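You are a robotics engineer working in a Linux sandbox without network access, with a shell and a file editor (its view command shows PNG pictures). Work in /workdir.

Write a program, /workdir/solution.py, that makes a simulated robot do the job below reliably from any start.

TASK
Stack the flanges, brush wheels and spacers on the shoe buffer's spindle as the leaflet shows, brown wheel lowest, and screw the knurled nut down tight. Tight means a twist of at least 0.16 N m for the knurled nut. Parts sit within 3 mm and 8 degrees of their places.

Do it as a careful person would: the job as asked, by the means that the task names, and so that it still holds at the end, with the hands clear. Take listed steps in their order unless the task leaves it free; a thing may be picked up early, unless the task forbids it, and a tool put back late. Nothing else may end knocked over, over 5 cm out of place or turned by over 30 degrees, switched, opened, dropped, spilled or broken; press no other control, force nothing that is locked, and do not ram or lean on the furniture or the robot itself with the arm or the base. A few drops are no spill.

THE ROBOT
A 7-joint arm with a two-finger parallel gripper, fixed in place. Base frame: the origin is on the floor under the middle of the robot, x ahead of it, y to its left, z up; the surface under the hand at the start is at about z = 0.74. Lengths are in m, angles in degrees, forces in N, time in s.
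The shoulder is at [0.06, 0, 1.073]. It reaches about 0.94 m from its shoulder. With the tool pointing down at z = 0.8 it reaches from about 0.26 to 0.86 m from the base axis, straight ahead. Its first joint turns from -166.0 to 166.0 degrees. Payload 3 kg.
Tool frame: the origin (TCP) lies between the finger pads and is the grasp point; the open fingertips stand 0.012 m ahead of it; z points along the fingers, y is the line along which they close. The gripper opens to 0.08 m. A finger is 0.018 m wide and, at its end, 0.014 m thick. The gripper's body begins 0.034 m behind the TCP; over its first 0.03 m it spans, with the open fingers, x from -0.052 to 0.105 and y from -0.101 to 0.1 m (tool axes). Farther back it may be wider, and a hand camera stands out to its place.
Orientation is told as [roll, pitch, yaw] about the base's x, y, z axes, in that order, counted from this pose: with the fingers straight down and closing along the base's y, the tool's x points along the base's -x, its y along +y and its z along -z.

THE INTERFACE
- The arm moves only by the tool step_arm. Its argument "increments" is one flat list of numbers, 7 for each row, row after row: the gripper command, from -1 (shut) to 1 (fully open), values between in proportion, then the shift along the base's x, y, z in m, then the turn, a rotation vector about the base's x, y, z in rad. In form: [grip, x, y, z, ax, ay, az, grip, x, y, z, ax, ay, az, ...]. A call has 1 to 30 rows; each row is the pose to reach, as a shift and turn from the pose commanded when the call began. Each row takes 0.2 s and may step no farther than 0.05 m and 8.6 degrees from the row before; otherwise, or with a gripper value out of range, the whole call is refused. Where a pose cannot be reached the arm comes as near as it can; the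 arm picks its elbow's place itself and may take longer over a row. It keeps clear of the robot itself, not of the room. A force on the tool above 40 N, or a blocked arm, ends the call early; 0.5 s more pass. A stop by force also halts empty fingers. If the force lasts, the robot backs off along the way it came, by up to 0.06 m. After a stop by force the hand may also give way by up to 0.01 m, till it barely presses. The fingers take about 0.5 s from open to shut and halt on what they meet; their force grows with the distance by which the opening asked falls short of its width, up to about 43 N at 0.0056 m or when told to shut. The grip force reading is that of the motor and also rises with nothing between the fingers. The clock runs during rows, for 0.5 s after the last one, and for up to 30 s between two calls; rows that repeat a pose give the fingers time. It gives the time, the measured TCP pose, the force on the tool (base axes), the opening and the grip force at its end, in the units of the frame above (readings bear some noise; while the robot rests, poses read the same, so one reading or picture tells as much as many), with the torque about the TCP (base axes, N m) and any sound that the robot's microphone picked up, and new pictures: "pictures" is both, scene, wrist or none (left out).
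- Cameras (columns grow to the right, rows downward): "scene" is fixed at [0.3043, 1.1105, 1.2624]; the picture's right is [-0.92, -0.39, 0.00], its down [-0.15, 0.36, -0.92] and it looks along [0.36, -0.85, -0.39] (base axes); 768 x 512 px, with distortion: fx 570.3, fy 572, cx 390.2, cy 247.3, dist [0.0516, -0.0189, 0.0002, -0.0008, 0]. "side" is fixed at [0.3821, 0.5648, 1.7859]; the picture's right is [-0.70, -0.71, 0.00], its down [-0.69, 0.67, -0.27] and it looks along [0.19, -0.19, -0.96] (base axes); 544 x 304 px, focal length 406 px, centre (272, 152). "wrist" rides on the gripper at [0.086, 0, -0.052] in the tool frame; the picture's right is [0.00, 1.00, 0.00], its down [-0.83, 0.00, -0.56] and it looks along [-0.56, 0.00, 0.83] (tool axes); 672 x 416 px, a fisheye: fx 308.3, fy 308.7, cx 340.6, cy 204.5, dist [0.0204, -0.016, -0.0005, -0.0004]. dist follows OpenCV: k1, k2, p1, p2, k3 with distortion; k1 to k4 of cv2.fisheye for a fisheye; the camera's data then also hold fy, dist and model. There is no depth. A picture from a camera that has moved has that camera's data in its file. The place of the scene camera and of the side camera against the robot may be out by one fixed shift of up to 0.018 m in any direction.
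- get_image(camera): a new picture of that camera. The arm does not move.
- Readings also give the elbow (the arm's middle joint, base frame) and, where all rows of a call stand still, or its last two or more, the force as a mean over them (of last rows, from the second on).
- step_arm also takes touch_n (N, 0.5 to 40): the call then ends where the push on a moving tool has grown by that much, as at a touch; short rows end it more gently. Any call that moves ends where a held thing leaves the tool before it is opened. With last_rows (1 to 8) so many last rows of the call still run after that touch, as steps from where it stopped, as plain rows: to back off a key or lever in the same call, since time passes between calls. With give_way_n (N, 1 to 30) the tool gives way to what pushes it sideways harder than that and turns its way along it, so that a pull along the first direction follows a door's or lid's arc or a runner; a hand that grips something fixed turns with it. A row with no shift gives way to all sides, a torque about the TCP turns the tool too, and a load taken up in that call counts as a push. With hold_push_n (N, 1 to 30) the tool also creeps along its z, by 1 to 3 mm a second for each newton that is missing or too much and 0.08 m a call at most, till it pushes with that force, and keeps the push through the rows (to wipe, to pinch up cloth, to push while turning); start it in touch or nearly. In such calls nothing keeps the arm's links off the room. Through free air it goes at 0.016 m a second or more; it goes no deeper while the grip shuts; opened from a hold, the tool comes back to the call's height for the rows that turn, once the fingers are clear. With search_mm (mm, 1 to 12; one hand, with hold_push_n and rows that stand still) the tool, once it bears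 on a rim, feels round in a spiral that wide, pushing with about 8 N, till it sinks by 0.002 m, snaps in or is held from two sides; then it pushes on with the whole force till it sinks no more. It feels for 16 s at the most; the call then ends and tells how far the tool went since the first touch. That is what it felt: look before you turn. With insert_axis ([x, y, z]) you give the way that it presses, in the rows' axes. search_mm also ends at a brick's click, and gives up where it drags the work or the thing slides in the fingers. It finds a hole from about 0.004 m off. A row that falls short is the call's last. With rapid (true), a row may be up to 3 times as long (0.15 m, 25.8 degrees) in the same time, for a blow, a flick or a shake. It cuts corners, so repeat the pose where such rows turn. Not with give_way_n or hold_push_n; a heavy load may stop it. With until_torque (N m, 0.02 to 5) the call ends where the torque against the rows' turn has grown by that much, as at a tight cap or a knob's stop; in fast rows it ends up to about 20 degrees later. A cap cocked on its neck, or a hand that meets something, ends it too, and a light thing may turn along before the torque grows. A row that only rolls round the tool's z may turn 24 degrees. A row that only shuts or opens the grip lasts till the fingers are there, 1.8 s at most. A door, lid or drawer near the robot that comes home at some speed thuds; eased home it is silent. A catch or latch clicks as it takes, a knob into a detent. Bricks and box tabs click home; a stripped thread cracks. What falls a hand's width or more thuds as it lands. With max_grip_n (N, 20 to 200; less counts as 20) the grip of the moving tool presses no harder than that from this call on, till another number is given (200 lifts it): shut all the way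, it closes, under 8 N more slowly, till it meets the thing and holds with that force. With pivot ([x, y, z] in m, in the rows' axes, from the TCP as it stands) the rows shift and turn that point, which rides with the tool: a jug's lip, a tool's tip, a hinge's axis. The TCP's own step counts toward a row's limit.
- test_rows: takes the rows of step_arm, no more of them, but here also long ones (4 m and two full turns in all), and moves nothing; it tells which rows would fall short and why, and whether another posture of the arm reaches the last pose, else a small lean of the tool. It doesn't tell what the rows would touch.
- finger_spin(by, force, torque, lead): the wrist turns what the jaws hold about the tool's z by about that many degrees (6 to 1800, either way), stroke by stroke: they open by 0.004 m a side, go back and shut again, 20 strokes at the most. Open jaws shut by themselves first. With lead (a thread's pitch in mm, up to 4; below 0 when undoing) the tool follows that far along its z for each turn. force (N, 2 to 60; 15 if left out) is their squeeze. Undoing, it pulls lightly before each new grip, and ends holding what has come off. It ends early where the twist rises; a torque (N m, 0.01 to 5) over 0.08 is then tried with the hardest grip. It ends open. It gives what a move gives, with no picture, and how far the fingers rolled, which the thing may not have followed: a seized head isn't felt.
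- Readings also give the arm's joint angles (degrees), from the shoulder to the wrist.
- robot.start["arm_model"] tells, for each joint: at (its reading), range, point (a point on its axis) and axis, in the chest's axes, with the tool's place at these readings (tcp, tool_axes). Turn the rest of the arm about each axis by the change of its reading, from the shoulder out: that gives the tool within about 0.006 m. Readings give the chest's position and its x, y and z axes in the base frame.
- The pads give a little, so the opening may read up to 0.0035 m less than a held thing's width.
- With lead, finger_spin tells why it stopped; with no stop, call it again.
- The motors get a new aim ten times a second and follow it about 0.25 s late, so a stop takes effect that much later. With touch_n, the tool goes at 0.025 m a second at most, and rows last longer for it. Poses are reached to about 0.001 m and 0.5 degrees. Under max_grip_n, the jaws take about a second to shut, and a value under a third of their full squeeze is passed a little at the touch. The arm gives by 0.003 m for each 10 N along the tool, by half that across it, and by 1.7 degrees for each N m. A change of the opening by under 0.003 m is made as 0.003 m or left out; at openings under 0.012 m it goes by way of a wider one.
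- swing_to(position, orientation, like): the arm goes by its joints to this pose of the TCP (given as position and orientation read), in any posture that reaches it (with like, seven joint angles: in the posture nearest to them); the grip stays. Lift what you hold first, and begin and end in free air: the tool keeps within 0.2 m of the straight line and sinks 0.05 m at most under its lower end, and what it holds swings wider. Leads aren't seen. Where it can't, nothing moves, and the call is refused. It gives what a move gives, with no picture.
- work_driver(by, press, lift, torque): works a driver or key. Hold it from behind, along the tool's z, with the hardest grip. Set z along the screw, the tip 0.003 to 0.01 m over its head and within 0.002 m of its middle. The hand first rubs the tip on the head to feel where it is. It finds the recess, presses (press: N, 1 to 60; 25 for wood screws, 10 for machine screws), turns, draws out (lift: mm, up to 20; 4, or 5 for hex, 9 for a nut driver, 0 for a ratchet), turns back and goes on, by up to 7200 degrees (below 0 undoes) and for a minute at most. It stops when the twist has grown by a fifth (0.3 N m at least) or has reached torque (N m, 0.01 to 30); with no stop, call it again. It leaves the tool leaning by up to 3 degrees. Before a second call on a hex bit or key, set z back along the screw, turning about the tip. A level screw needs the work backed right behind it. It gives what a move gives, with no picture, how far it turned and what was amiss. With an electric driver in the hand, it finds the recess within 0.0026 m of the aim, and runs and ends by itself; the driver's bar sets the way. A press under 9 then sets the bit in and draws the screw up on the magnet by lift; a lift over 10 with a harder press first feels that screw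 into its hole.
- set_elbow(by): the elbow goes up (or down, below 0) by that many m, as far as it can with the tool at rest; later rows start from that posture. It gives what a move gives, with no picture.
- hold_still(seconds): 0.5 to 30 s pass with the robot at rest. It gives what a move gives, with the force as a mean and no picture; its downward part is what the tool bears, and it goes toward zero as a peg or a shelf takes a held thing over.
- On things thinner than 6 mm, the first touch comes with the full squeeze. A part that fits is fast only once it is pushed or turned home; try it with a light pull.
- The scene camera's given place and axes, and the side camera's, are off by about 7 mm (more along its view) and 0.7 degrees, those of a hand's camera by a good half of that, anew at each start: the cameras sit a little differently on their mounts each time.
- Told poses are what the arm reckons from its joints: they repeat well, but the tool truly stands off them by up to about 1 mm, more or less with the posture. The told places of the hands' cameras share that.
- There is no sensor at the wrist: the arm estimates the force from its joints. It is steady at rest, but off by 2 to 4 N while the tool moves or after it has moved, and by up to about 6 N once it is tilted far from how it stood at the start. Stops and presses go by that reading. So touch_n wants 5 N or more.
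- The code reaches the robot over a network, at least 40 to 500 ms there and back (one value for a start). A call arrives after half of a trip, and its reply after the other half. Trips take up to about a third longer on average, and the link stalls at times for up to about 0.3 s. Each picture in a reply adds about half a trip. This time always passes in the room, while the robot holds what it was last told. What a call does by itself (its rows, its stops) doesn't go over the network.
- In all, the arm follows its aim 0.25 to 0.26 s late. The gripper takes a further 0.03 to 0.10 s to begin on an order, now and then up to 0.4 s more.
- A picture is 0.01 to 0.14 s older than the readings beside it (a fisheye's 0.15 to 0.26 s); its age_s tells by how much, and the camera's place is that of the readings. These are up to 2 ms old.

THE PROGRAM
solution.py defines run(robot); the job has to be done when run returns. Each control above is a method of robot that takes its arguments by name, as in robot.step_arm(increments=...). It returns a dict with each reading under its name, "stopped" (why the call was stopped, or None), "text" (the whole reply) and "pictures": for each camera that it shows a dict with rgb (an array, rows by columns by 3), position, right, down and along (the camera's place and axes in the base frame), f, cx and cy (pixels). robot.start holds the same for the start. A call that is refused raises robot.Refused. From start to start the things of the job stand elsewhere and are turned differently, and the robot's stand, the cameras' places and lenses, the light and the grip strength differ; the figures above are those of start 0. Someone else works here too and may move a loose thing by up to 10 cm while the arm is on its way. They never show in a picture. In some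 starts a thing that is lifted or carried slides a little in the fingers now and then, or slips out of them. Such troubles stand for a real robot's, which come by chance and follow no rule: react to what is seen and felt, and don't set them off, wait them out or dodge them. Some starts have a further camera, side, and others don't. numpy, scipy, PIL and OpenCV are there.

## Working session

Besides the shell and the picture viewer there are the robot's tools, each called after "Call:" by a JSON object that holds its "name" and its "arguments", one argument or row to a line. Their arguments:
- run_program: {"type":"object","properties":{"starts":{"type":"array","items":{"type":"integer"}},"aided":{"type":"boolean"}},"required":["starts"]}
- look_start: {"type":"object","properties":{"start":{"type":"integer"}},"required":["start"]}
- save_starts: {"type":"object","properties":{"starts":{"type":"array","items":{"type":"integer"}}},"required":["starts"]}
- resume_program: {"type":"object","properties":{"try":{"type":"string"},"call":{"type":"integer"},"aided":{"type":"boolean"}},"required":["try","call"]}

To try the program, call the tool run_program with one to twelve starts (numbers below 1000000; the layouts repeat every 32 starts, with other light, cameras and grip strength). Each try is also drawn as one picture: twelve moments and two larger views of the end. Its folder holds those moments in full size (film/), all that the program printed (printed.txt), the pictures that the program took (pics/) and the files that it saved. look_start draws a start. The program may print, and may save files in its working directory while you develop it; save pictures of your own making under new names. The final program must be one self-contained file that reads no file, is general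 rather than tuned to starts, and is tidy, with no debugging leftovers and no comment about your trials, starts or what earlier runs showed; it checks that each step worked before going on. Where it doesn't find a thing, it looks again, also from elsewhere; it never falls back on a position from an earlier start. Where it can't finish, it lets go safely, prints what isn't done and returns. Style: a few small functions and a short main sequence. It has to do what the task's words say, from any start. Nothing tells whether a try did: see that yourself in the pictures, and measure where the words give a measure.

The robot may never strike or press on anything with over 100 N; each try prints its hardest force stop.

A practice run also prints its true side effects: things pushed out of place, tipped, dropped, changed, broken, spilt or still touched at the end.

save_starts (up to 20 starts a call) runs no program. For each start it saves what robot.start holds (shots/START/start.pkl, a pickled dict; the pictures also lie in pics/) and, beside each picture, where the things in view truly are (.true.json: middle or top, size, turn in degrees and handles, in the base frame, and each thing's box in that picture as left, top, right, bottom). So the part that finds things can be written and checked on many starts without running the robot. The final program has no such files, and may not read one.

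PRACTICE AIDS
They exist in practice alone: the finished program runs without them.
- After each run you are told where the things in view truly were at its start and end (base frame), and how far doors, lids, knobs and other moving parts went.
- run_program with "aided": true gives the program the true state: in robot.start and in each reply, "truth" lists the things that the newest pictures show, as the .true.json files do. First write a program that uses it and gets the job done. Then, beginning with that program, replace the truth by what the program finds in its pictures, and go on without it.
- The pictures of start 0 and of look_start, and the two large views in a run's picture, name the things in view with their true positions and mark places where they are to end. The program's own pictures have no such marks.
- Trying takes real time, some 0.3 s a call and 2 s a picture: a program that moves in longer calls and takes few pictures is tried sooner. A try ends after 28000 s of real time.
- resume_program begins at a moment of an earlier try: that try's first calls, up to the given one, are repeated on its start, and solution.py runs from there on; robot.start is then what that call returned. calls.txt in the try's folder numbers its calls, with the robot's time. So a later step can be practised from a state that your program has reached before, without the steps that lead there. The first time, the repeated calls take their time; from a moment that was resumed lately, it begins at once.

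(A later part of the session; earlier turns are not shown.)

```bash
cd /workdir && ls && cat build.sh && wc -l src/*.py && cat src/a_head.py src/b_cam.py
```

```text
__pycache__
build.sh
dev
o.png
pics
runs
shots
solution.py
src
src_v2
start0
#!/bin/bash
cd /workdir
if [ "$1" = final ]; then cat src/a_head.py src/b_cam.py src/c_parts.py src/d_plan.py src/e_arm.py src/f_job.py | grep -v '#DBG' > solution.py
else cat src/a_head.py dev/dbg.py src/b_cam.py src/c_parts.py src/d_plan.py src/e_arm.py src/f_job.py $1 > solution.py; fi
python3 -m py_compile solution.py && wc -l solution.py
  108 src/a_head.py
  141 src/b_cam.py
  175 src/c_parts.py
  219 src/d_plan.py
   77 src/e_arm.py
  296 src/f_job.py
 1016 total
"""Stack the shoe buffer's spindle as the leaflet shows and tighten the knurled nut."""
from collections import namedtuple
from copy import copy
from itertools import combinations, product

import cv2
import numpy as np
from scipy.optimize import least_squares
from scipy.spatial.transform import Rotation


class Kind:
    """A sort of part. drums: its cylinders as (radius, from, to), the widest last; tips: the height
    of the fingertips over its foot when they grip it; face, bristles: tones against the table's."""

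    def __init__(self, name, drums, bore, tips, face, bristles=None):
        self.name, self.drums, self.bore, self.tips = name, drums, bore, tips
        self.face, self.bristles = face, bristles
        self.rim, _, self.height = max(drums, key=lambda drum: drum[2])
        self.radius, low, high = drums[-1]
        self.waist, self.thickness = (low + high) / 2, high - low

    def half_height(self, axis):
        return self.radius * np.hypot(axis[0], axis[1]) + self.thickness / 2 * abs(axis[2])


WHEEL = [(0.0168, 0, 0.036), (0.028, 0.002, 0.034)], 0.0076, 0.019, (0.0, 0.2, 0.29)
FLANGE = Kind("brass flange", [(0.022, 0, 0.008)], 0.0083, 0.0018, (0.0, 0.22, 0.62))
SPACER = Kind("spacer", [(0.014, 0, 0.01)], 0.0083, 0.0022, (0.3, 0.0, 0.0))
BROWN = Kind("brown brush wheel", *WHEEL, (-0.7, 0.34, 0.37))
BLACK = Kind("black brush wheel", *WHEEL, (-1.15, 0.04, 0.02))
CREAM = Kind("cream wool wheel", *WHEEL, (-0.05, 0.07, 0.11))
NUT = Kind("knurled nut", [(0.0105, 0, 0.006), (0.018, 0.006, 0.019)], 0.004, 0.007, (-0.8, 0.03, 0.01))
WHEELS = (BROWN, BLACK, CREAM)
STACK = (FLANGE, BROWN, SPACER, BLACK, SPACER, CREAM, FLANGE)

TABLE = 0.74
PLATE, PLATE_TOP = (0.080, 0.100), 0.008
SCREWS = np.array([[i * 0.03, j * 0.04] for i in (-1, 1) for j in (-1, 1)])
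COLLAR, HEX_TOP, TIP = 0.026, 0.162, 0.186   # heights on the spindle, over the table
FINGERTIP, PALM = 0.012, 0.034    # ahead of and behind the TCP
TRAVEL = 0.28                     # height of the TCP over the table at which all is clear
FAINT = 10.0                      # grey levels a pixel at which an edge counts by half
PLAIN = 0.24                      # score from which a part's face counts as seen
TIGHT, PITCH = 0.16, 1.25         # the nut's twist in N m and its thread in mm
PATIENCE = 20                     # fresh looks at the table before giving up
SIDES = (-65, 15, 95, 175)        # yaws, counted from a thing's bearing, to see it all round
UP = np.array([0.0, 0.0, 1.0])
TOOL_DOWN = np.diag([-1.0, 1.0, -1.0])


class Part(namedtuple("Part", "kind foot axis", defaults=[None])):
    """A loose part; it has an axis unless it stands upright on the table."""

    @property
    def stands(self):
        return self.axis is None

    @property
    def up(self):
        return UP if self.stands else self.axis

    @property
    def middle(self):
        return self.foot + self.up * self.kind.waist


class Trouble(Exception):
    """A step did not work."""


def need(condition, otherwise):
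    if not condition:
        raise Trouble(otherwise)


# ---------------------------------------------------------------- geometry

def unit(v):
    return v / np.linalg.norm(v, axis=-1, keepdims=True)


def wrap(angle, period=360.0):
    return (angle + period / 2) % period - period / 2


def about_z(degrees):
    return Rotation.from_euler("z", degrees, degrees=True).as_matrix()


def tool_axes(yaw, tilt=0.0):
    """Fingers down and closing level; a positive tilt points them away from the camera."""
    return Rotation.from_euler("yz", [-tilt, yaw], degrees=True).as_matrix() @ TOOL_DOWN


def read_pose(reply):
    turn = Rotation.from_euler("xyz", reply["orientation"], degrees=True).as_matrix()
    return np.array(reply["position"], float), turn @ TOOL_DOWN


def at(xy, z):
    return np.array([xy[0], xy[1], z])



def block(x, y, z, step):
    spans = [np.linspace(a, b, int(np.ceil((b - a) / step)) + 1) for a, b in (x, y, z)]
    return np.stack(np.meshgrid(*spans), -1).reshape(-1, 3)

# ---------------------------------------------------------------- pictures

class Shot:
    """A picture with its camera; mount is the camera's error of place and turn in its own axes."""

    def __init__(self, picture, mount=np.zeros(6)):
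        self.picture = picture
        self.rgb = np.asarray(picture["rgb"], np.float32)
        axes = np.array([picture[k] for k in ("right", "down", "along")], float).T
        self.place = np.array(picture["position"], float) + axes @ mount[:3]
        self.axes = axes @ Rotation.from_rotvec(mount[3:]).as_matrix()

    def pixels(self, points):
        c = self.picture
        k = list(c.get("dist", [])) + [0.0] * 5
        x, y, z = np.moveaxis((points - self.place) @ self.axes, -1, 0)
        r = np.hypot(x, y) + 1e-12
        angle = np.arctan2(r, z)
        if c.get("model") == "fisheye":
            t = angle ** 2
            bent = angle * (1 + t * (k[0] + t * (k[1] + t * (k[2] + t * k[3]))))
        else:
            t = np.tan(np.minimum(angle, 1.0)) ** 2
            bent = np.sqrt(t) * (1 + t * (k[0] + t * (k[1] + t * k[4])))
        bent = np.where(angle < 1.05, bent, 9.0)
        return np.stack([c["cx"] + c["f"] * bent * x / r, c["cy"] + c.get("fy", c["f"]) * bent * y / r], -1)

    def colours(self, points):
        """The colours seen at a grid of points, NaN outside the picture."""
        uv = self.pixels(points).astype(np.float32)
        return cv2.remap(self.rgb, uv, None, cv2.INTER_LINEAR, borderValue=(np.nan,) * 3)


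def grid(centre, half, step):
    """A level square of points; rows run along y, columns along x."""
    s = np.arange(-round(half / step), round(half / step) + 1) * step
    x, y = np.meshgrid(s, s)
    return centre + np.stack([x, y, 0 * x], -1)


def tones(rgb):
    """Log brightness, red over green, green over blue."""
    r, g, b = np.moveaxis(np.log(rgb + 8.0), -1, 0)
    return np.stack([(r + 2 * g + b) / 4, r - g, g - b], -1)


def table_tone(shot):
    h, w = shot.rgb.shape[:2]
    t = tones(shot.rgb[h // 8:-h // 8:4, w // 6:-w // 6:4]).reshape(-1, 3)
    grey = np.hypot(t[:, 1], t[:, 2])
    return np.median(t[grey <= np.quantile(grey, 0.6)], 0)


def redness(shot, points):
    t = tones(shot.colours(points)) - table_tone(shot)
    return t[..., 1] - np.maximum(t[..., 2], 0), t


def find_plate(shot):
    """The spindle's red foot plate as (x, y, heading of its short side), or None."""
    step = 0.002
    points = grid(np.array([0.15, 0.0, TABLE + PLATE_TOP]), 0.9, step)
    red, tone = redness(shot, points)
    mask = cv2.morphologyEx((red > 0.3).astype(np.uint8), cv2.MORPH_CLOSE, np.ones((3, 3)))
    found = []
    for outline in cv2.findContours(mask, cv2.RETR_EXTERNAL, cv2.CHAIN_APPROX_SIMPLE)[0]:
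        middle, size, angle = cv2.minAreaRect(outline)
        misfit = np.abs(np.sort(size) * step - PLATE).sum()
        if misfit > 0.045 or cv2.contourArea(outline) < 0.5 * size[0] * size[1]:
            continue
        border = np.zeros_like(mask)
        cv2.polylines(border, [cv2.boxPoints((middle, np.add(size, 12), angle)).astype(np.int32)], True, 1)
        if np.nanmedian(tone[border > 0, 0]) < 0.25:   # the leaflet's drawing of it lies on white
            xy = points[0, 0, :2] + np.array(middle) * step
            found.append((misfit, np.array([*xy, angle + 90.0 * (size[0] > size[1])])))
    return min(found, key=lambda f: f[0])[1] if found else None


def screw_points(plate):
    return np.c_[SCREWS, np.zeros(4)] @ about_z(plate[2]).T + at(plate, TABLE + PLATE_TOP + 0.0016)


def find_screws(shot, plate):
    """The pixels of the plate's screw heads that are in clear view, by their number."""
    step, found = 0.00025, {}
    for n, screw in enumerate(screw_points(plate)):
        points = grid(screw, 0.011, step)
        red = np.nan_to_num(redness(shot, points)[0])
        level = np.quantile(red, 0.7)
        count, labels, stats, middles = cv2.connectedComponentsWithStats((red < level / 2).astype(np.uint8))
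        for (x, y, w, h, area), middle in zip(stats[1:], middles[1:]):
            inside = min(x, y) > 0 and max(x + w, y + h) < len(red)
            if level > 0.3 and inside and 25e-6 < area * step ** 2 < 100e-6 and 0.7 < w / h < 1.4:
                found[n] = shot.pixels(points[0, 0] + at(middle * step, 0))
    return found


def calibrate(pictures, plate):
    """The hand camera's mount error and the plate's place that best explain all views of the screws."""
    seen = []
    for picture in pictures:
        shot = Shot(picture)
        here = find_plate(shot)
        if here is not None and np.linalg.norm(here[:2] - plate[:2]) < 0.04:
            here[2] = plate[2] + wrap(here[2] - plate[2], 180)
            screws = find_screws(shot, here)
            if len(screws) >= 2:
                seen.append((dict(picture, rgb=np.zeros((1, 1, 3))), list(screws), list(screws.values())))
    if len(seen) < 5:
        return None

    def misses(v):
        points = screw_points(v[6:])
        off = [(Shot(p, v[:6]).pixels(points[numbers]) - uv).ravel() for p, numbers, uv in seen]
        return np.concatenate(off + [v[:3] / 0.015, v[3:6] / 0.025])

    fit = least_squares(misses, np.r_[np.zeros(6), plate], loss="soft_l1", f_scale=0.4, x_scale="jac")
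    LOG('calib', len(seen), len(fit.fun), np.round(fit.x * ([1000] * 3 + [57.3] * 3 + [1000, 1000, 1]), 2).tolist(), np.median(np.abs(fit.fun)))  #DBG
    return (fit.x[:6], fit.x[6:]) if np.median(np.abs(fit.fun)) < 0.8 else None


def find_leaflet(shot, plate, away):
    """The middle of the leaflet's lower edge, the heading in which it leans, and half its width."""
    step = 0.004
    points = grid(at(plate, TABLE) + about_z(away)[:, 0] * 0.3, 0.6, step)
    paper = tones(shot.colours(points))[..., 0] - table_tone(shot)[0] > 0.2
    paper = cv2.morphologyEx(paper.astype(np.uint8), cv2.MORPH_OPEN, np.ones((3, 3)))
    paper = cv2.morphologyEx(paper, cv2.MORPH_CLOSE, np.ones((3, 3)))
    count, labels, stats, _ = cv2.connectedComponentsWithStats(paper)
    if count < 2 or stats[1:, 4].max() * step ** 2 < 0.02:
        return None
    sheet = points[labels == 1 + stats[1:, 4].argmax()]
    fronts = []
    for heading in away + np.arange(-40, 41):
        turned = sheet @ about_z(heading)
        fronts.append((heading, turned[turned[:, 0] < turned[:, 0].min() + 0.02]))
    heading, front = max(fronts, key=lambda f: len(f[1]))
    foot = about_z(heading) @ [front[:, 0].min(), (front[:, 1].min() + front[:, 1].max()) / 2, TABLE]
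    return foot, heading, max(0.21, 0.42 - np.ptp(front[:, 1]) / 2)
```

```bash
cd /workdir && cat src/c_parts.py
```

```text
def ring_map(shot, kind, centre, half, step):
    """For a level grid of places: how fully (up to 1) the edges of a part's top face show round each."""
    border = int(kind.rim / step) + 5
    points = grid(centre, half + border * step, step)
    rgb = shot.colours(points) @ (4 * np.eye(3) - 1)   # colour counts four times as much as brightness
    dx, dy = (np.nan_to_num(cv2.Sobel(rgb, -1, i, 1 - i)) / 8 for i in (1, 0))
    pixel = np.linalg.norm(points - shot.place, axis=-1) / shot.picture["f"]
    strength = (dx * dx + dy * dy).sum(-1) + (FAINT * step / pixel) ** 2
    x, y, _ = np.moveaxis(grid(np.zeros(3), border * step, step), -1, 0)
    r, angle = np.hypot(x, y), np.arctan2(y, x)
    rings = sum(np.exp(-((r - radius) / (step + 0.0003)) ** 2) for radius in (kind.rim, kind.bore))
    rings /= rings.sum()
    score = (cv2.filter2D((dx * dx - dy * dy).sum(-1) / strength, -1, rings * np.cos(2 * angle))
             + cv2.filter2D(2 * (dx * dy).sum(-1) / strength, -1, rings * np.sin(2 * angle)))
    return points[border:-border, border:-border], score[border:-border, border:-border]


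def fit_face(shot, kind, centre, half):
    """The best place for the middle of a part's top face near centre, and how well it fits."""
    points, score = ring_map(shot, kind, centre, half, 0.00025)
    return points.reshape(-1, 3)[score.argmax()], score.max()


def bore_heading(shot, centre):
    """The heading of a corner of a wheel's six-sided bore."""
    points = grid(centre, 0.011, 0.00025)
    grey = cv2.GaussianBlur(shot.colours(points).mean(-1), (0, 0), 1.5)
    slope = np.nan_to_num(cv2.Sobel(grey, -1, 1, 0) + 1j * cv2.Sobel(grey, -1, 0, 1))
    spoke = (points - centre) @ [1, 1j, 0]
    edge = (np.abs(np.abs(spoke) - 0.0078) < 0.002) & (np.abs(np.angle(slope * spoke.conj())) < 0.7)
    return np.degrees(np.angle((np.abs(slope) * np.exp(6j * np.angle(slope)))[edge].sum())) / 6 + 30


def band_tone(shots, centre, inner, outer):
    angles = np.linspace(0, 2 * np.pi, 36, endpoint=False)
    band = np.linspace(inner, outer, 3)[:, None, None] * np.c_[np.cos(angles), np.sin(angles), 0 * angles]
    seen = np.array([tones(shot.colours(centre + band)) - table_tone(shot) for shot in shots])
    return np.nanmedian(seen.reshape(-1, 3), 0)


def has_colours(shots, kind, centre):
    def off(tone, wanted):
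        return np.linalg.norm((tone - wanted) / (1.0, 0.22, 0.36))

    if off(band_tone(shots, centre, kind.bore + 0.002, kind.rim - 0.0015), kind.face) > 1:
        return False
    bristles = band_tone(shots, centre, kind.rim + 0.003, kind.rim + 0.007)
    return kind not in WHEELS or kind == min(WHEELS, key=lambda wheel: off(bristles, wheel.bristles))


def in_view(shot, points, bench, margin=0.008):
    """Which points lie well inside the picture, clear of the fingers, the spindle and the leaflet."""
    u, v = np.moveaxis(shot.pixels(points), -1, 0)
    ray = shot.place - points
    clear = (np.abs(u - 336) < 305) & (v > 15) & (v < 285) & (unit(ray)[..., 2] > 0.5)
    for rise in np.arange(0.012, 0.2, 0.02):
        clear &= bench.fixed_distance(points + ray * rise / ray[..., 2:]) > margin
    return clear


def places_of(kind, shots, bench):
    """Where the shots agree on the top face of such a part: (score, middle of its foot)."""
    total = count = 0
    for shot in shots:
        points, score = ring_map(shot, kind, at(bench.plate, TABLE + kind.height), 0.52, 0.00125)
        seen = cv2.resize(in_view(shot, points[::4, ::4], bench).astype(float), score.shape)
        total, count = total + seen * score, count + seen
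    score = total / (count + 0.4)
    peaks = (score == cv2.dilate(score, np.ones((15, 15)))) & (score > 0.35)
    for value, point in zip(score[peaks], points[peaks]):
        views = [shot for shot in shots if in_view(shot, point, bench)]
        if views and has_colours(views, kind, point):
            yield value, at(point, TABLE)


def find_standing(shots, bench):
    """The parts that are still to be fitted and seem to stand on the table, as (score, part)."""
    wanted, found = list(bench.todo), []
    candidates = [(score, kind, foot) for kind in dict.fromkeys(wanted) for score, foot in places_of(kind, shots, bench)]
    for score, kind, foot in sorted(candidates, key=lambda c: -c[0]):
        if kind in wanted and all(np.linalg.norm(foot - p.foot) > kind.rim + p.kind.rim - 0.004 for _, p in found):
            wanted.remove(kind)
            found.append((score, Part(kind, foot)))
    LOGPARTS(found, candidates)  #DBG
    return found


# ---------------------------------------------------------------- parts that have fallen

def edge_field(shot, blur):
    """For each pixel: the edge's strength (up to 1), pointing along twice its normal's angle."""
    rgb = cv2.GaussianBlur(shot.rgb, (0, 0), blur) @ (4 * np.eye(3, dtype=np.float32) - 1)
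    dx, dy = (cv2.Sobel(rgb, -1, i, 1 - i) / 8 for i in (1, 0))
    strength = (dx * dx + dy * dy).sum(-1, keepdims=True) + (FAINT / max(1, blur)) ** 2
    return np.stack([(dx * dx - dy * dy).sum(-1), 2 * (dx * dy).sum(-1)], -1) / strength


def sample(field, uv):
    return cv2.remap(field, uv.astype(np.float32), None, cv2.INTER_LINEAR) @ [1, 1j]


def busy_spots(shots, bench, kind):
    """The places at which edges run every way and no known part lies."""
    step = 0.003
    points, total, count = grid(at(bench.plate, TABLE + 0.012), 0.54, step), 0, 1
    for shot in shots:
        edges = sample(edge_field(shot, 1.2), shot.pixels(points))
        means = cv2.GaussianBlur(np.dstack([abs(edges), edges.real, edges.imag]), (0, 0), 0.6 * kind.radius / step)
        seen = in_view(shot, points, bench, 0.001)
        total, count = total + seen * (means[..., 0] - np.hypot(means[..., 1], means[..., 2])), count + seen
    busy = total / count
    for part in bench.loose:
        busy[np.linalg.norm(points[..., :2] - part.middle[:2], axis=-1) < part.kind.radius + 0.004] = 0
    return points.reshape(-1, 3)[np.argsort(-busy.ravel())[:1500]]


def outline(kind):
    """A part's edges about its middle, z along its axis and y toward the viewer: points, their
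    steps along the edge, and which of them show from each whole degree off the axis."""
    a = np.radians(np.arange(10, 360, 20))
    spoke, along = np.c_[np.cos(a), np.sin(a), 0 * a], np.c_[-np.sin(a), np.cos(a), 0 * a] * np.radians(20)
    circles = [(r, z) for r, *ends in kind.drums + [(kind.bore, 0, kind.height)] for z in ends]
    sides = np.array([[s * r, 0, z] for r, low, high in kind.drums for s in (-1, 1)
                      for z in np.arange(low + 0.002, high - 0.001, 0.003)])
    points = np.vstack([r * spoke + UP * z for r, z in circles] + [sides])
    steps = np.vstack([r * along for r, _ in circles] + [0 * sides + UP * 0.003])
    a = np.radians(np.arange(181))
    rays = points[:, None] + np.c_[0 * a, np.sin(a), np.cos(a)][:, None, None] * np.arange(-1, 60)[:, None] / 1000
    out, z = np.hypot(rays[..., 0], rays[..., 1]), rays[..., 2]
    hidden = sum((out < r - 0.0002) & (z > low + 0.0001) & (z < high - 0.0001) for r, low, high in kind.drums)
    return points - UP * kind.waist, steps, ~hidden[..., 2:].any(-1)


def pose_scores(sights, shape, middles, axes):
    """How fully (up to 1) the outline shows at each pose; edges that all run one way count for little."""
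    (points, steps, shows), total, count = shape, 0, 0.4
    for shot, field, seen in sights:
        view, origin = unit(shot.place - middles), shot.pixels(middles)
        side = unit(np.cross(view, axes))
        flat = np.stack([shot.pixels(middles + v / 1000) - origin for v in (side, np.cross(axes, side), axes)], 1) * 1000
        way = steps @ flat @ [1, 1j]
        weight = abs(way) * shows[np.degrees(np.arccos((view * axes).sum(-1))).round().astype(int)]
        heading = np.exp(2j * np.angle(way))
        hits = -(sample(field, origin[:, None] + points @ flat) / heading).real * weight
        total = total + seen * (hits.sum(-1) - ISO * abs((hits * heading).sum(-1))) / weight.sum(-1)
        count = count + seen
    return total / count
ISO = 0.5

def fit_pose(shots, bench, kind, spots):
    """The pose in which a part at one of these spots best explains the shots: (score, part)."""
    shape, rough, fine, dice = outline(kind), [], [], np.random.default_rng(0)
    sights = [(shot, edge_field(shot, 1.5), in_view(shot, spots, bench, 0.001)) for shot in shots]
    rests = [(lean, 0, rise) for lean in (0, 180) for rise in (0, 0.007, 0.014)]
    rests += product((15, 30, 45, 65, 90, 135, 160), range(0, 360, 20), (0,))
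    for lean, heading, rise in (rest for rest in rests if kind == NUT or rest[0] <= 90):
        axis = Rotation.from_euler("yz", [lean, heading], degrees=True).apply(UP)
        middles = spots * [1, 1, 0] + UP * (TABLE + rise + kind.half_height(axis))
        scores = pose_scores(sights, shape, middles, axis)
        rough.append((scores.max(), middles[scores.argmax()], axis))
    for _, middle, axis in sorted(rough, key=lambda r: -r[0])[:8]:
        sights = [(shot, edge_field(shot, 0.8), in_view(shot, middle, bench, 0.001)) for shot in shots]
        for spread in np.geomspace(0.002, 0.0002, 12):
            middles = middle + dice.normal(0, spread, (300, 3))
            axes = unit(axis + dice.normal(0, 70 * spread, (300, 3)))
            scores = pose_scores(sights, shape, middles, axes)
            middle, axis = middles[scores.argmax()], axes[scores.argmax()]
        axis = axis if kind == NUT else axis * np.sign(axis[2])
        fine.append((scores.max(), Part(kind, middle - axis * kind.waist, axis)))
    score, part = max(fine, key=lambda f: f[0])
    LOG('   fit', kind.name, len(shots), '%.2f' % score, part.middle.round(4), np.degrees([np.arccos(part.axis[2]), np.arctan2(part.axis[1], part.axis[0])]).round(), TRUE(kind, part.middle))  #DBG
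    if part.axis[2] > 0.985 and part.foot[2] < TABLE + 0.003:
        part = Part(kind, at(part.middle, TABLE))
    return score, part
```

```bash
cd /workdir && cat src/d_plan.py src/e_arm.py
```

```text
# ---------------------------------------------------------------- planning

ROOMY = 0.015      # clearance that needs no further search
TURNS, TILTS = range(-150, 231, 10), range(-48, 25, 6)
LOW_VIEW = 7       # tilt beyond which the camera is too low to see the top of a held part
HAND = np.vstack([block((-0.023, 0.023), (-0.103, 0.103), (-0.145, -PALM), 0.012),
                  block((-0.053, -0.028), (-0.019, 0.019), (-0.083, -0.039), 0.01),
                  block((0.03, 0.072), (-0.008, 0.008), (-0.098, -0.068), 0.01),
                  block((0.072, 0.11), (-0.016, 0.016), (-0.085, -0.044), 0.01)])
FINGER = np.vstack([block((-0.009, 0.009), (0, 0.015), (-0.008, FINGERTIP), 0.006),
                    block((-0.011, 0.011), (0.008, 0.027), (-PALM, -0.014), 0.007)])


class Links:
    """The arm's kinematics, from the model in the start's readings."""

    def __init__(self, start):
        model = start["arm_model"]
        chest, axes = np.array(start["chest position"]), np.array(start["chest axes"])
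        self.start, self.limits = np.radians(model["at"]), np.radians(model["range"])
        self.points = chest + np.array(model["point"]) @ axes
        self.axes = unit(np.array(model["axis"]) @ axes)
        self.tool = chest + np.array(model["tcp"]) @ axes, (np.array(model["tool_axes"]) @ axes).T

    def bearing(self, place):
        x, y = place[:2] - self.points[0, :2]
        return np.degrees(np.arctan2(y, x))

    def within_reach(self, place):
        out = place[:2] - self.points[0, :2]
        return at(self.points[0, :2] + unit(out) * np.clip(np.linalg.norm(out), 0.4, 0.72), place[2])

    def forward(self, q):
        turn, shift, points, axes = np.eye(3), np.zeros(3), [], []
        for point, axis, angle in zip(self.points, self.axes, q - self.start):
            points.append(turn @ point + shift)
            axes.append(turn @ axis)
            joint = cv2.Rodrigues(axis * angle)[0]
            turn, shift = turn @ joint, turn @ (point - joint @ point) + shift
        return np.array(points), np.array(axes), turn @ self.tool[0] + shift, turn @ self.tool[1]

    def solve(self, place, yaw, tilt, swing=0.0):
        """Joint angles for a tool pose with the third joint at swing, or None if out of easy reach."""
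        bearing, goal = self.bearing(place), tool_axes(yaw, tilt)
        q = np.radians([bearing - swing / 2, 40, swing, 100, -swing / 2, 50, bearing - yaw])
        free = [0, 1, 3, 4, 5, 6]
        for _ in range(20):
            points, axes, tcp, turn = self.forward(q)
            miss = np.r_[place - tcp, 0.3 * cv2.Rodrigues(goal @ turn.T)[0].ravel()]
            if np.linalg.norm(miss) < 4e-4:
                inside = np.minimum(q - self.limits[:, 0], self.limits[:, 1] - q).min() > 0.05
                return q if inside and q[3] > np.radians(34) else None
            jacobian = np.c_[np.cross(axes, tcp - points), 0.3 * axes][free].T
            step = jacobian.T @ np.linalg.solve(jacobian @ jacobian.T + 2e-5 * np.eye(6), miss)
            q[free] += step * min(1.0, 0.5 / np.abs(step).max())
        return None

    def balls(self, q):
        """Middles and radii of balls that enclose the forearm and the wrist."""
        p, a, _, _ = self.forward(q)
        s = np.linspace(0, 1, 8)[:, None]
        chains = [(p[4] - a[4] * (0.22 + 0.16 * s), 0.062),
                  (p[4] + a[5] * (0.085 - 0.04 * s) - a[4] * 0.22 * s, 0.05),
                  (p[4] + a[5] * 0.08 * s, 0.056),
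                  (p[4] + (p[6] - a[6] * 0.107 - p[4]) * s, 0.052),
                  (p[6] - a[6] * (0.01 + 0.14 * s), 0.046)]
        return np.vstack([c for c, _ in chains]), np.repeat([r for _, r in chains], len(s))


def post_distance(points, xy, radius, height):
    side = np.linalg.norm(points[..., :2] - xy[:2], axis=-1) - radius
    over = points[..., 2] - TABLE - height
    return np.hypot(np.maximum(side, 0), np.maximum(over, 0)) + np.minimum(np.maximum(side, over), 0)


class Bench:
    """What is known of the things on the table, and of the hand camera's mount."""

    def __init__(self, mount, plate):
        self.mount, self.plate, self.leaflet = mount, plate, None
        self.todo, self.seat = list(STACK) + [NUT], COLLAR
        self.loose, self.table_spots, self.looks = [], [], 0

    def fixed_distance(self, points):
        """To the spindle with its plate and stack, and to the wedge under the leaflet."""
        local = (points - at(self.plate, TABLE + PLATE_TOP)) @ about_z(self.plate[2])
        local[..., :2] = np.abs(local[..., :2]) - np.divide(PLATE, 2)
        gaps = [np.linalg.norm(np.maximum(local, 0), axis=-1), post_distance(points, self.plate, 0.008, TIP),
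                post_distance(points, self.plate, 0.03 if self.seat > 0.05 else 0.022, self.seat)]
        if self.leaflet is not None:
            foot, heading, half_width = self.leaflet
            back, side, up = np.moveaxis((points - foot) @ about_z(heading), -1, 0)
            gaps.append(np.max([0.42 * up - 0.91 * back, np.abs(side) - half_width, up - 0.27], axis=0))
        return np.min(gaps, axis=0)

    def distance(self, points, but=None):
        """To everything but one loose part."""
        others = [post_distance(points, p.middle, p.kind.radius, p.middle[2] + p.kind.half_height(p.up) + 0.001 - TABLE)
                  for p in self.loose if p is not but]
        return np.min([self.fixed_distance(points)] + others, axis=0)

    def when_full(self, loose):
        full = copy(self)
        full.seat, full.loose = HEX_TOP, loose
        return full

    def missing(self, kind):
        return self.todo.count(kind) - sum(part.kind == kind for part in self.loose)


Grasp = namedtuple("Grasp", "yaw tilt swing", defaults=[0, 0])
# offset: from the TCP to the part's foot, in the tool's axes; corner: of its bore, counted from the tool's yaw
Hold = namedtuple("Hold", "part grasp offset corner")


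def opening_for(kind):
    return 2 * kind.radius + 0.014


def grasp_place(part, grasp):
    """The TCP's place for gripping a part."""
    tips = TABLE + part.kind.tips if part.stands else max(TABLE + 0.002, part.middle[2] - 0.006)
    lean = np.radians(abs(grasp.tilt))
    pad = np.array([np.clip(grasp.tilt / 5000, -0.004, 0.004), 0, 0.008])
    return at(part.middle - tool_axes(grasp.yaw, grasp.tilt) @ pad, tips + FINGERTIP * np.cos(lean) + 0.009 * np.sin(lean))


def righting(part, grasp):
    """The tilt that brings a gripped part nearest to upright, and the lean that it then keeps."""
    ahead, _, up = part.up @ about_z(grasp.yaw)
    wanted = grasp.tilt + np.degrees(np.arctan2(ahead, up))
    tilt = float(np.clip(wanted, TILTS[0], TILTS[-1]))
    return tilt, abs(wanted - tilt)


def clearance(links, bench, lowest, grasp, opening, but=None, least=0.0):
    """The smallest gap round the robot on its way down to a place; the hand and fingers may come closer."""
    axes, finger, gap = tool_axes(grasp.yaw, grasp.tilt), FINGER + [0, opening / 2, 0], 1.0
    for share in (0, 1, 0.1, 0.2, 0.35, 0.5, 0.75):
        place = at(lowest, lowest[2] + share * (TABLE + TRAVEL - lowest[2]))
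        hand, fingers = HAND @ axes.T + place, np.vstack([finger, finger * [1, -1, 1]]) @ axes.T + place
        gap = min(gap, 3 * bench.distance(fingers, but).min(), 2 * (hand[:, 2].min() - TABLE))
        gap = min(gap, 1.5 * bench.distance(hand, but).min()) if gap > least else gap
        q = links.solve(place, *grasp) if gap > least else None
        if q is None:
            return 0.0
        middles, radii = links.balls(q)
        gap = min(gap, (bench.distance(middles, but) - radii).min())
    return gap


def grasp_gap(links, bench, part, grasp, least=0.0):
    return clearance(links, bench, grasp_place(part, grasp), grasp, opening_for(part.kind), part, least)


def plan_grasp(links, bench, part):
    """The plainest grasp with room to spare, else the roomiest or None; and its clearance."""
    def askew(grasp):
        return abs(part.up @ about_z(grasp.yaw)[:, 1])

    def effort(grasp):
        plain = abs(grasp.yaw - bearing - 30) / 40 + abs(grasp.tilt) + abs(grasp.swing) / 2
        return plain + 45 * (grasp.tilt > LOW_VIEW) + 100 * askew(grasp) + 5 * righting(part, grasp)[1]

    bearing, best = links.bearing(part.middle), (None, 0.004)
    grasps = [Grasp(bearing + turn, tilt, swing) for turn, tilt, swing in product(TURNS, TILTS, (0, -30, 30, -60, 60))]
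    for grasp in sorted((grasp for grasp in grasps if askew(grasp) < 0.25), key=effort):
        best = max(best, (grasp, grasp_gap(links, bench, part, grasp, best[1])), key=lambda b: b[1])
        if best[1] > ROOMY:
            break
    return best


def plan_drag(links, bench, part):
    """How one open finger can come down on a part and draw it into the open: place, grasp and way."""
    out, top = at(part.middle - at(bench.plate, 0), 0), part.middle[2] + part.kind.half_height(part.up)
    out, best = unit(out) * np.sign(0.13 - np.linalg.norm(out)), (None, 0.002)
    for share, veer, tilt, swing, turn, side in product((0.3, 0.75), (0, -40, 40), (-24, 24, -36, -48), (0, -45, 45),
                                                        TURNS, (-1, 1)):
        grasp, way = Grasp(links.bearing(part.middle) + turn, tilt, swing), about_z(veer) @ out * 0.055
        tip = tool_axes(grasp.yaw, tilt) @ [0.009 * np.sign(tilt), 0.047 * side, FINGERTIP]
        place = at(part.middle + out * share * part.kind.radius, top) - tip
        gap = clearance(links, bench, place + UP * 0.002, grasp, 0.08, part, best[1])
        if gap > best[1]:
            gap = min(gap, clearance(links, bench, place + way, grasp, 0.08, part, best[1]))
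        best = max(best, ((place, grasp, way), gap), key=lambda b: b[1])
        if best[1] > ROOMY / 2:
            break
    return best[0]


def plan_rest(links, bench, hold):
    """Where and how to stand a held part so that it is easy to take: between places known to be table."""
    kind, tilt, full = hold.part.kind, righting(hold.part, hold.grasp)[0], bench.when_full(bench.loose)
    best = (0.0, Part(kind, at(hold.part.middle, TABLE)), hold.grasp)
    for (a, b), share, turn in product(combinations(bench.table_spots, 2), (0, 0.33, 0.67, 1), (30, 100, 170, -40)):
        part = Part(kind, a + share * (b - a))
        grasp = Grasp(links.bearing(part.foot) + turn, tilt)
        gap = min(0.04, full.distance(part.foot + UP * 0.008) - kind.radius - 0.015)
        for way, margin in ((grasp, 0.015), (grasp._replace(tilt=0), 0)):
            if gap > best[0]:
                room = grasp_gap(links, full, part, way, max(0.005, best[0] - margin))
                gap = min(gap, room + margin if room > 0.005 else 0)
        best = max(best, (gap, part, grasp), key=lambda b: b[0])
    return best[1:]


def plan_yaw(links, bench, hold):
    """A yaw at which the held part can go down the spindle, a wheel's bore in line with the shaft."""
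    turn, bearing = hold.grasp.yaw - links.bearing(hold.part.foot), links.bearing(bench.plate)
    for yaw in bearing + np.array(sorted(range(-90, 181, 10), key=lambda t: abs(t - turn))):
        if hold.part.kind in WHEELS:
            yaw += wrap(bench.plate[2] - hold.corner - yaw, 60)
        place = at(bench.plate, 0) - tool_axes(yaw, hold.grasp.tilt) @ hold.offset
        postures = [links.solve(at(place, TABLE + h), yaw, hold.grasp.tilt) for h in (TRAVEL, TIP - PALM)]
        if all(q is not None and q[3] > np.radians(45) for q in postures):
            return yaw
    return None

# ---------------------------------------------------------------- moving

class Arm:
    """Moves to poses given as place, yaw and tilt, and notices when a held part is gone."""

    def __init__(self, robot):
        self.robot, self.links = robot, Links(robot.start)
        self.opening, self.hold = 0.08, None
        self.note(robot.start)

    def note(self, reply):
        self.reply, self.width = reply, reply["gripper_width"]
        self.place, self.axes = read_pose(reply)
        self.yaw = np.degrees(np.arctan2(-self.axes[0, 1], self.axes[1, 1]))
        self.tilt = np.degrees(np.arcsin(np.clip(-self.axes[2, 0], -1, 1)))
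        DBG(self)  #DBG
        if self.hold and self.width < 2 * self.hold.part.kind.radius - 0.007:
            name, self.hold = self.hold.part.kind.name, None
            raise Trouble(f"the {name} slipped out of the fingers")
        return not reply["stopped"]

    def rows(self, rows, **options):
        grip = self.opening / 0.04 - 1
        return self.note(self.robot.step_arm(increments=[float(v) for r in rows for v in (grip, *r)], **options))

    def go(self, place, yaw, tilt, stride=0.02, **options):
        """Go straight to a pose; False if the move was stopped or fell short."""
        begin = np.r_[self.place, self.yaw, self.tilt]
        way = np.r_[place - self.place, wrap(yaw - self.yaw), tilt - self.tilt]
        count = min(29, int(max(np.linalg.norm(way[:3]) / stride, np.hypot(*way[3:]) / 5)) + 1)
        rows = [np.r_[p[:3] - self.place, Rotation.from_matrix(tool_axes(*p[3:]) @ self.axes.T).as_rotvec()]
                for p in np.linspace(begin, begin + way, count + 1)[1:]]
        return self.rows(rows + rows[-1:], **options) and np.linalg.norm(self.place - place) < 0.004

    def to_height(self, height, **options):
        return self.go(at(self.place, TABLE + height), self.yaw, self.tilt, **options)

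    def rise(self):
        if self.place[2] < TABLE + TRAVEL - 0.01:
            self.to_height(TRAVEL)

    def swing(self, place, yaw, tilt=0.0, swing=0.0):
        """Go by the joints, in the posture that the plans reckon with."""
        q = self.links.solve(place, yaw, tilt, swing)
        turn = Rotation.from_matrix(tool_axes(yaw, tilt) @ TOOL_DOWN).as_euler("xyz", degrees=True)
        if q is None:
            return False
        LOG('   want', np.round(place, 4), round(yaw), tilt, np.degrees(q).round())  #DBG
        try:
            reply = self.robot.swing_to(position=place.tolist(), orientation=turn.tolist(), like=np.degrees(q).tolist())
        except self.robot.Refused:
            SAY('REFUSED swing')  #DBG
            return False
        return self.note(reply)

    def travel(self, place, yaw, tilt=0.0, swing=0.0):
        """Rise, then swing to a pose high over the table; if need be, by way of a roomier one."""
        self.rise()
        if self.place[2] < TABLE + TRAVEL - 0.04 or self.links.solve(place, yaw, tilt, swing) is None:
            return False
        bearing = self.links.bearing(self.place + place)
        via = at(self.links.points[0] + 0.55 * about_z(bearing)[:, 0], TABLE + TRAVEL + 0.05)
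        return self.swing(place, yaw, tilt, swing) or self.swing(via, bearing + 40) and self.swing(place, yaw, tilt, swing)

    def jaws(self, opening):
        self.opening, self.hold = opening, None
        self.rows([[0] * 6] * 3)

    def foot(self):
        """Where the held part's foot is."""
        return self.place + self.axes @ self.hold.offset

    def picture(self):
        reply = self.robot.get_image(camera="wrist")
        DBGPIC(self, reply)  #DBG
        return reply["pictures"]["wrist"]
```

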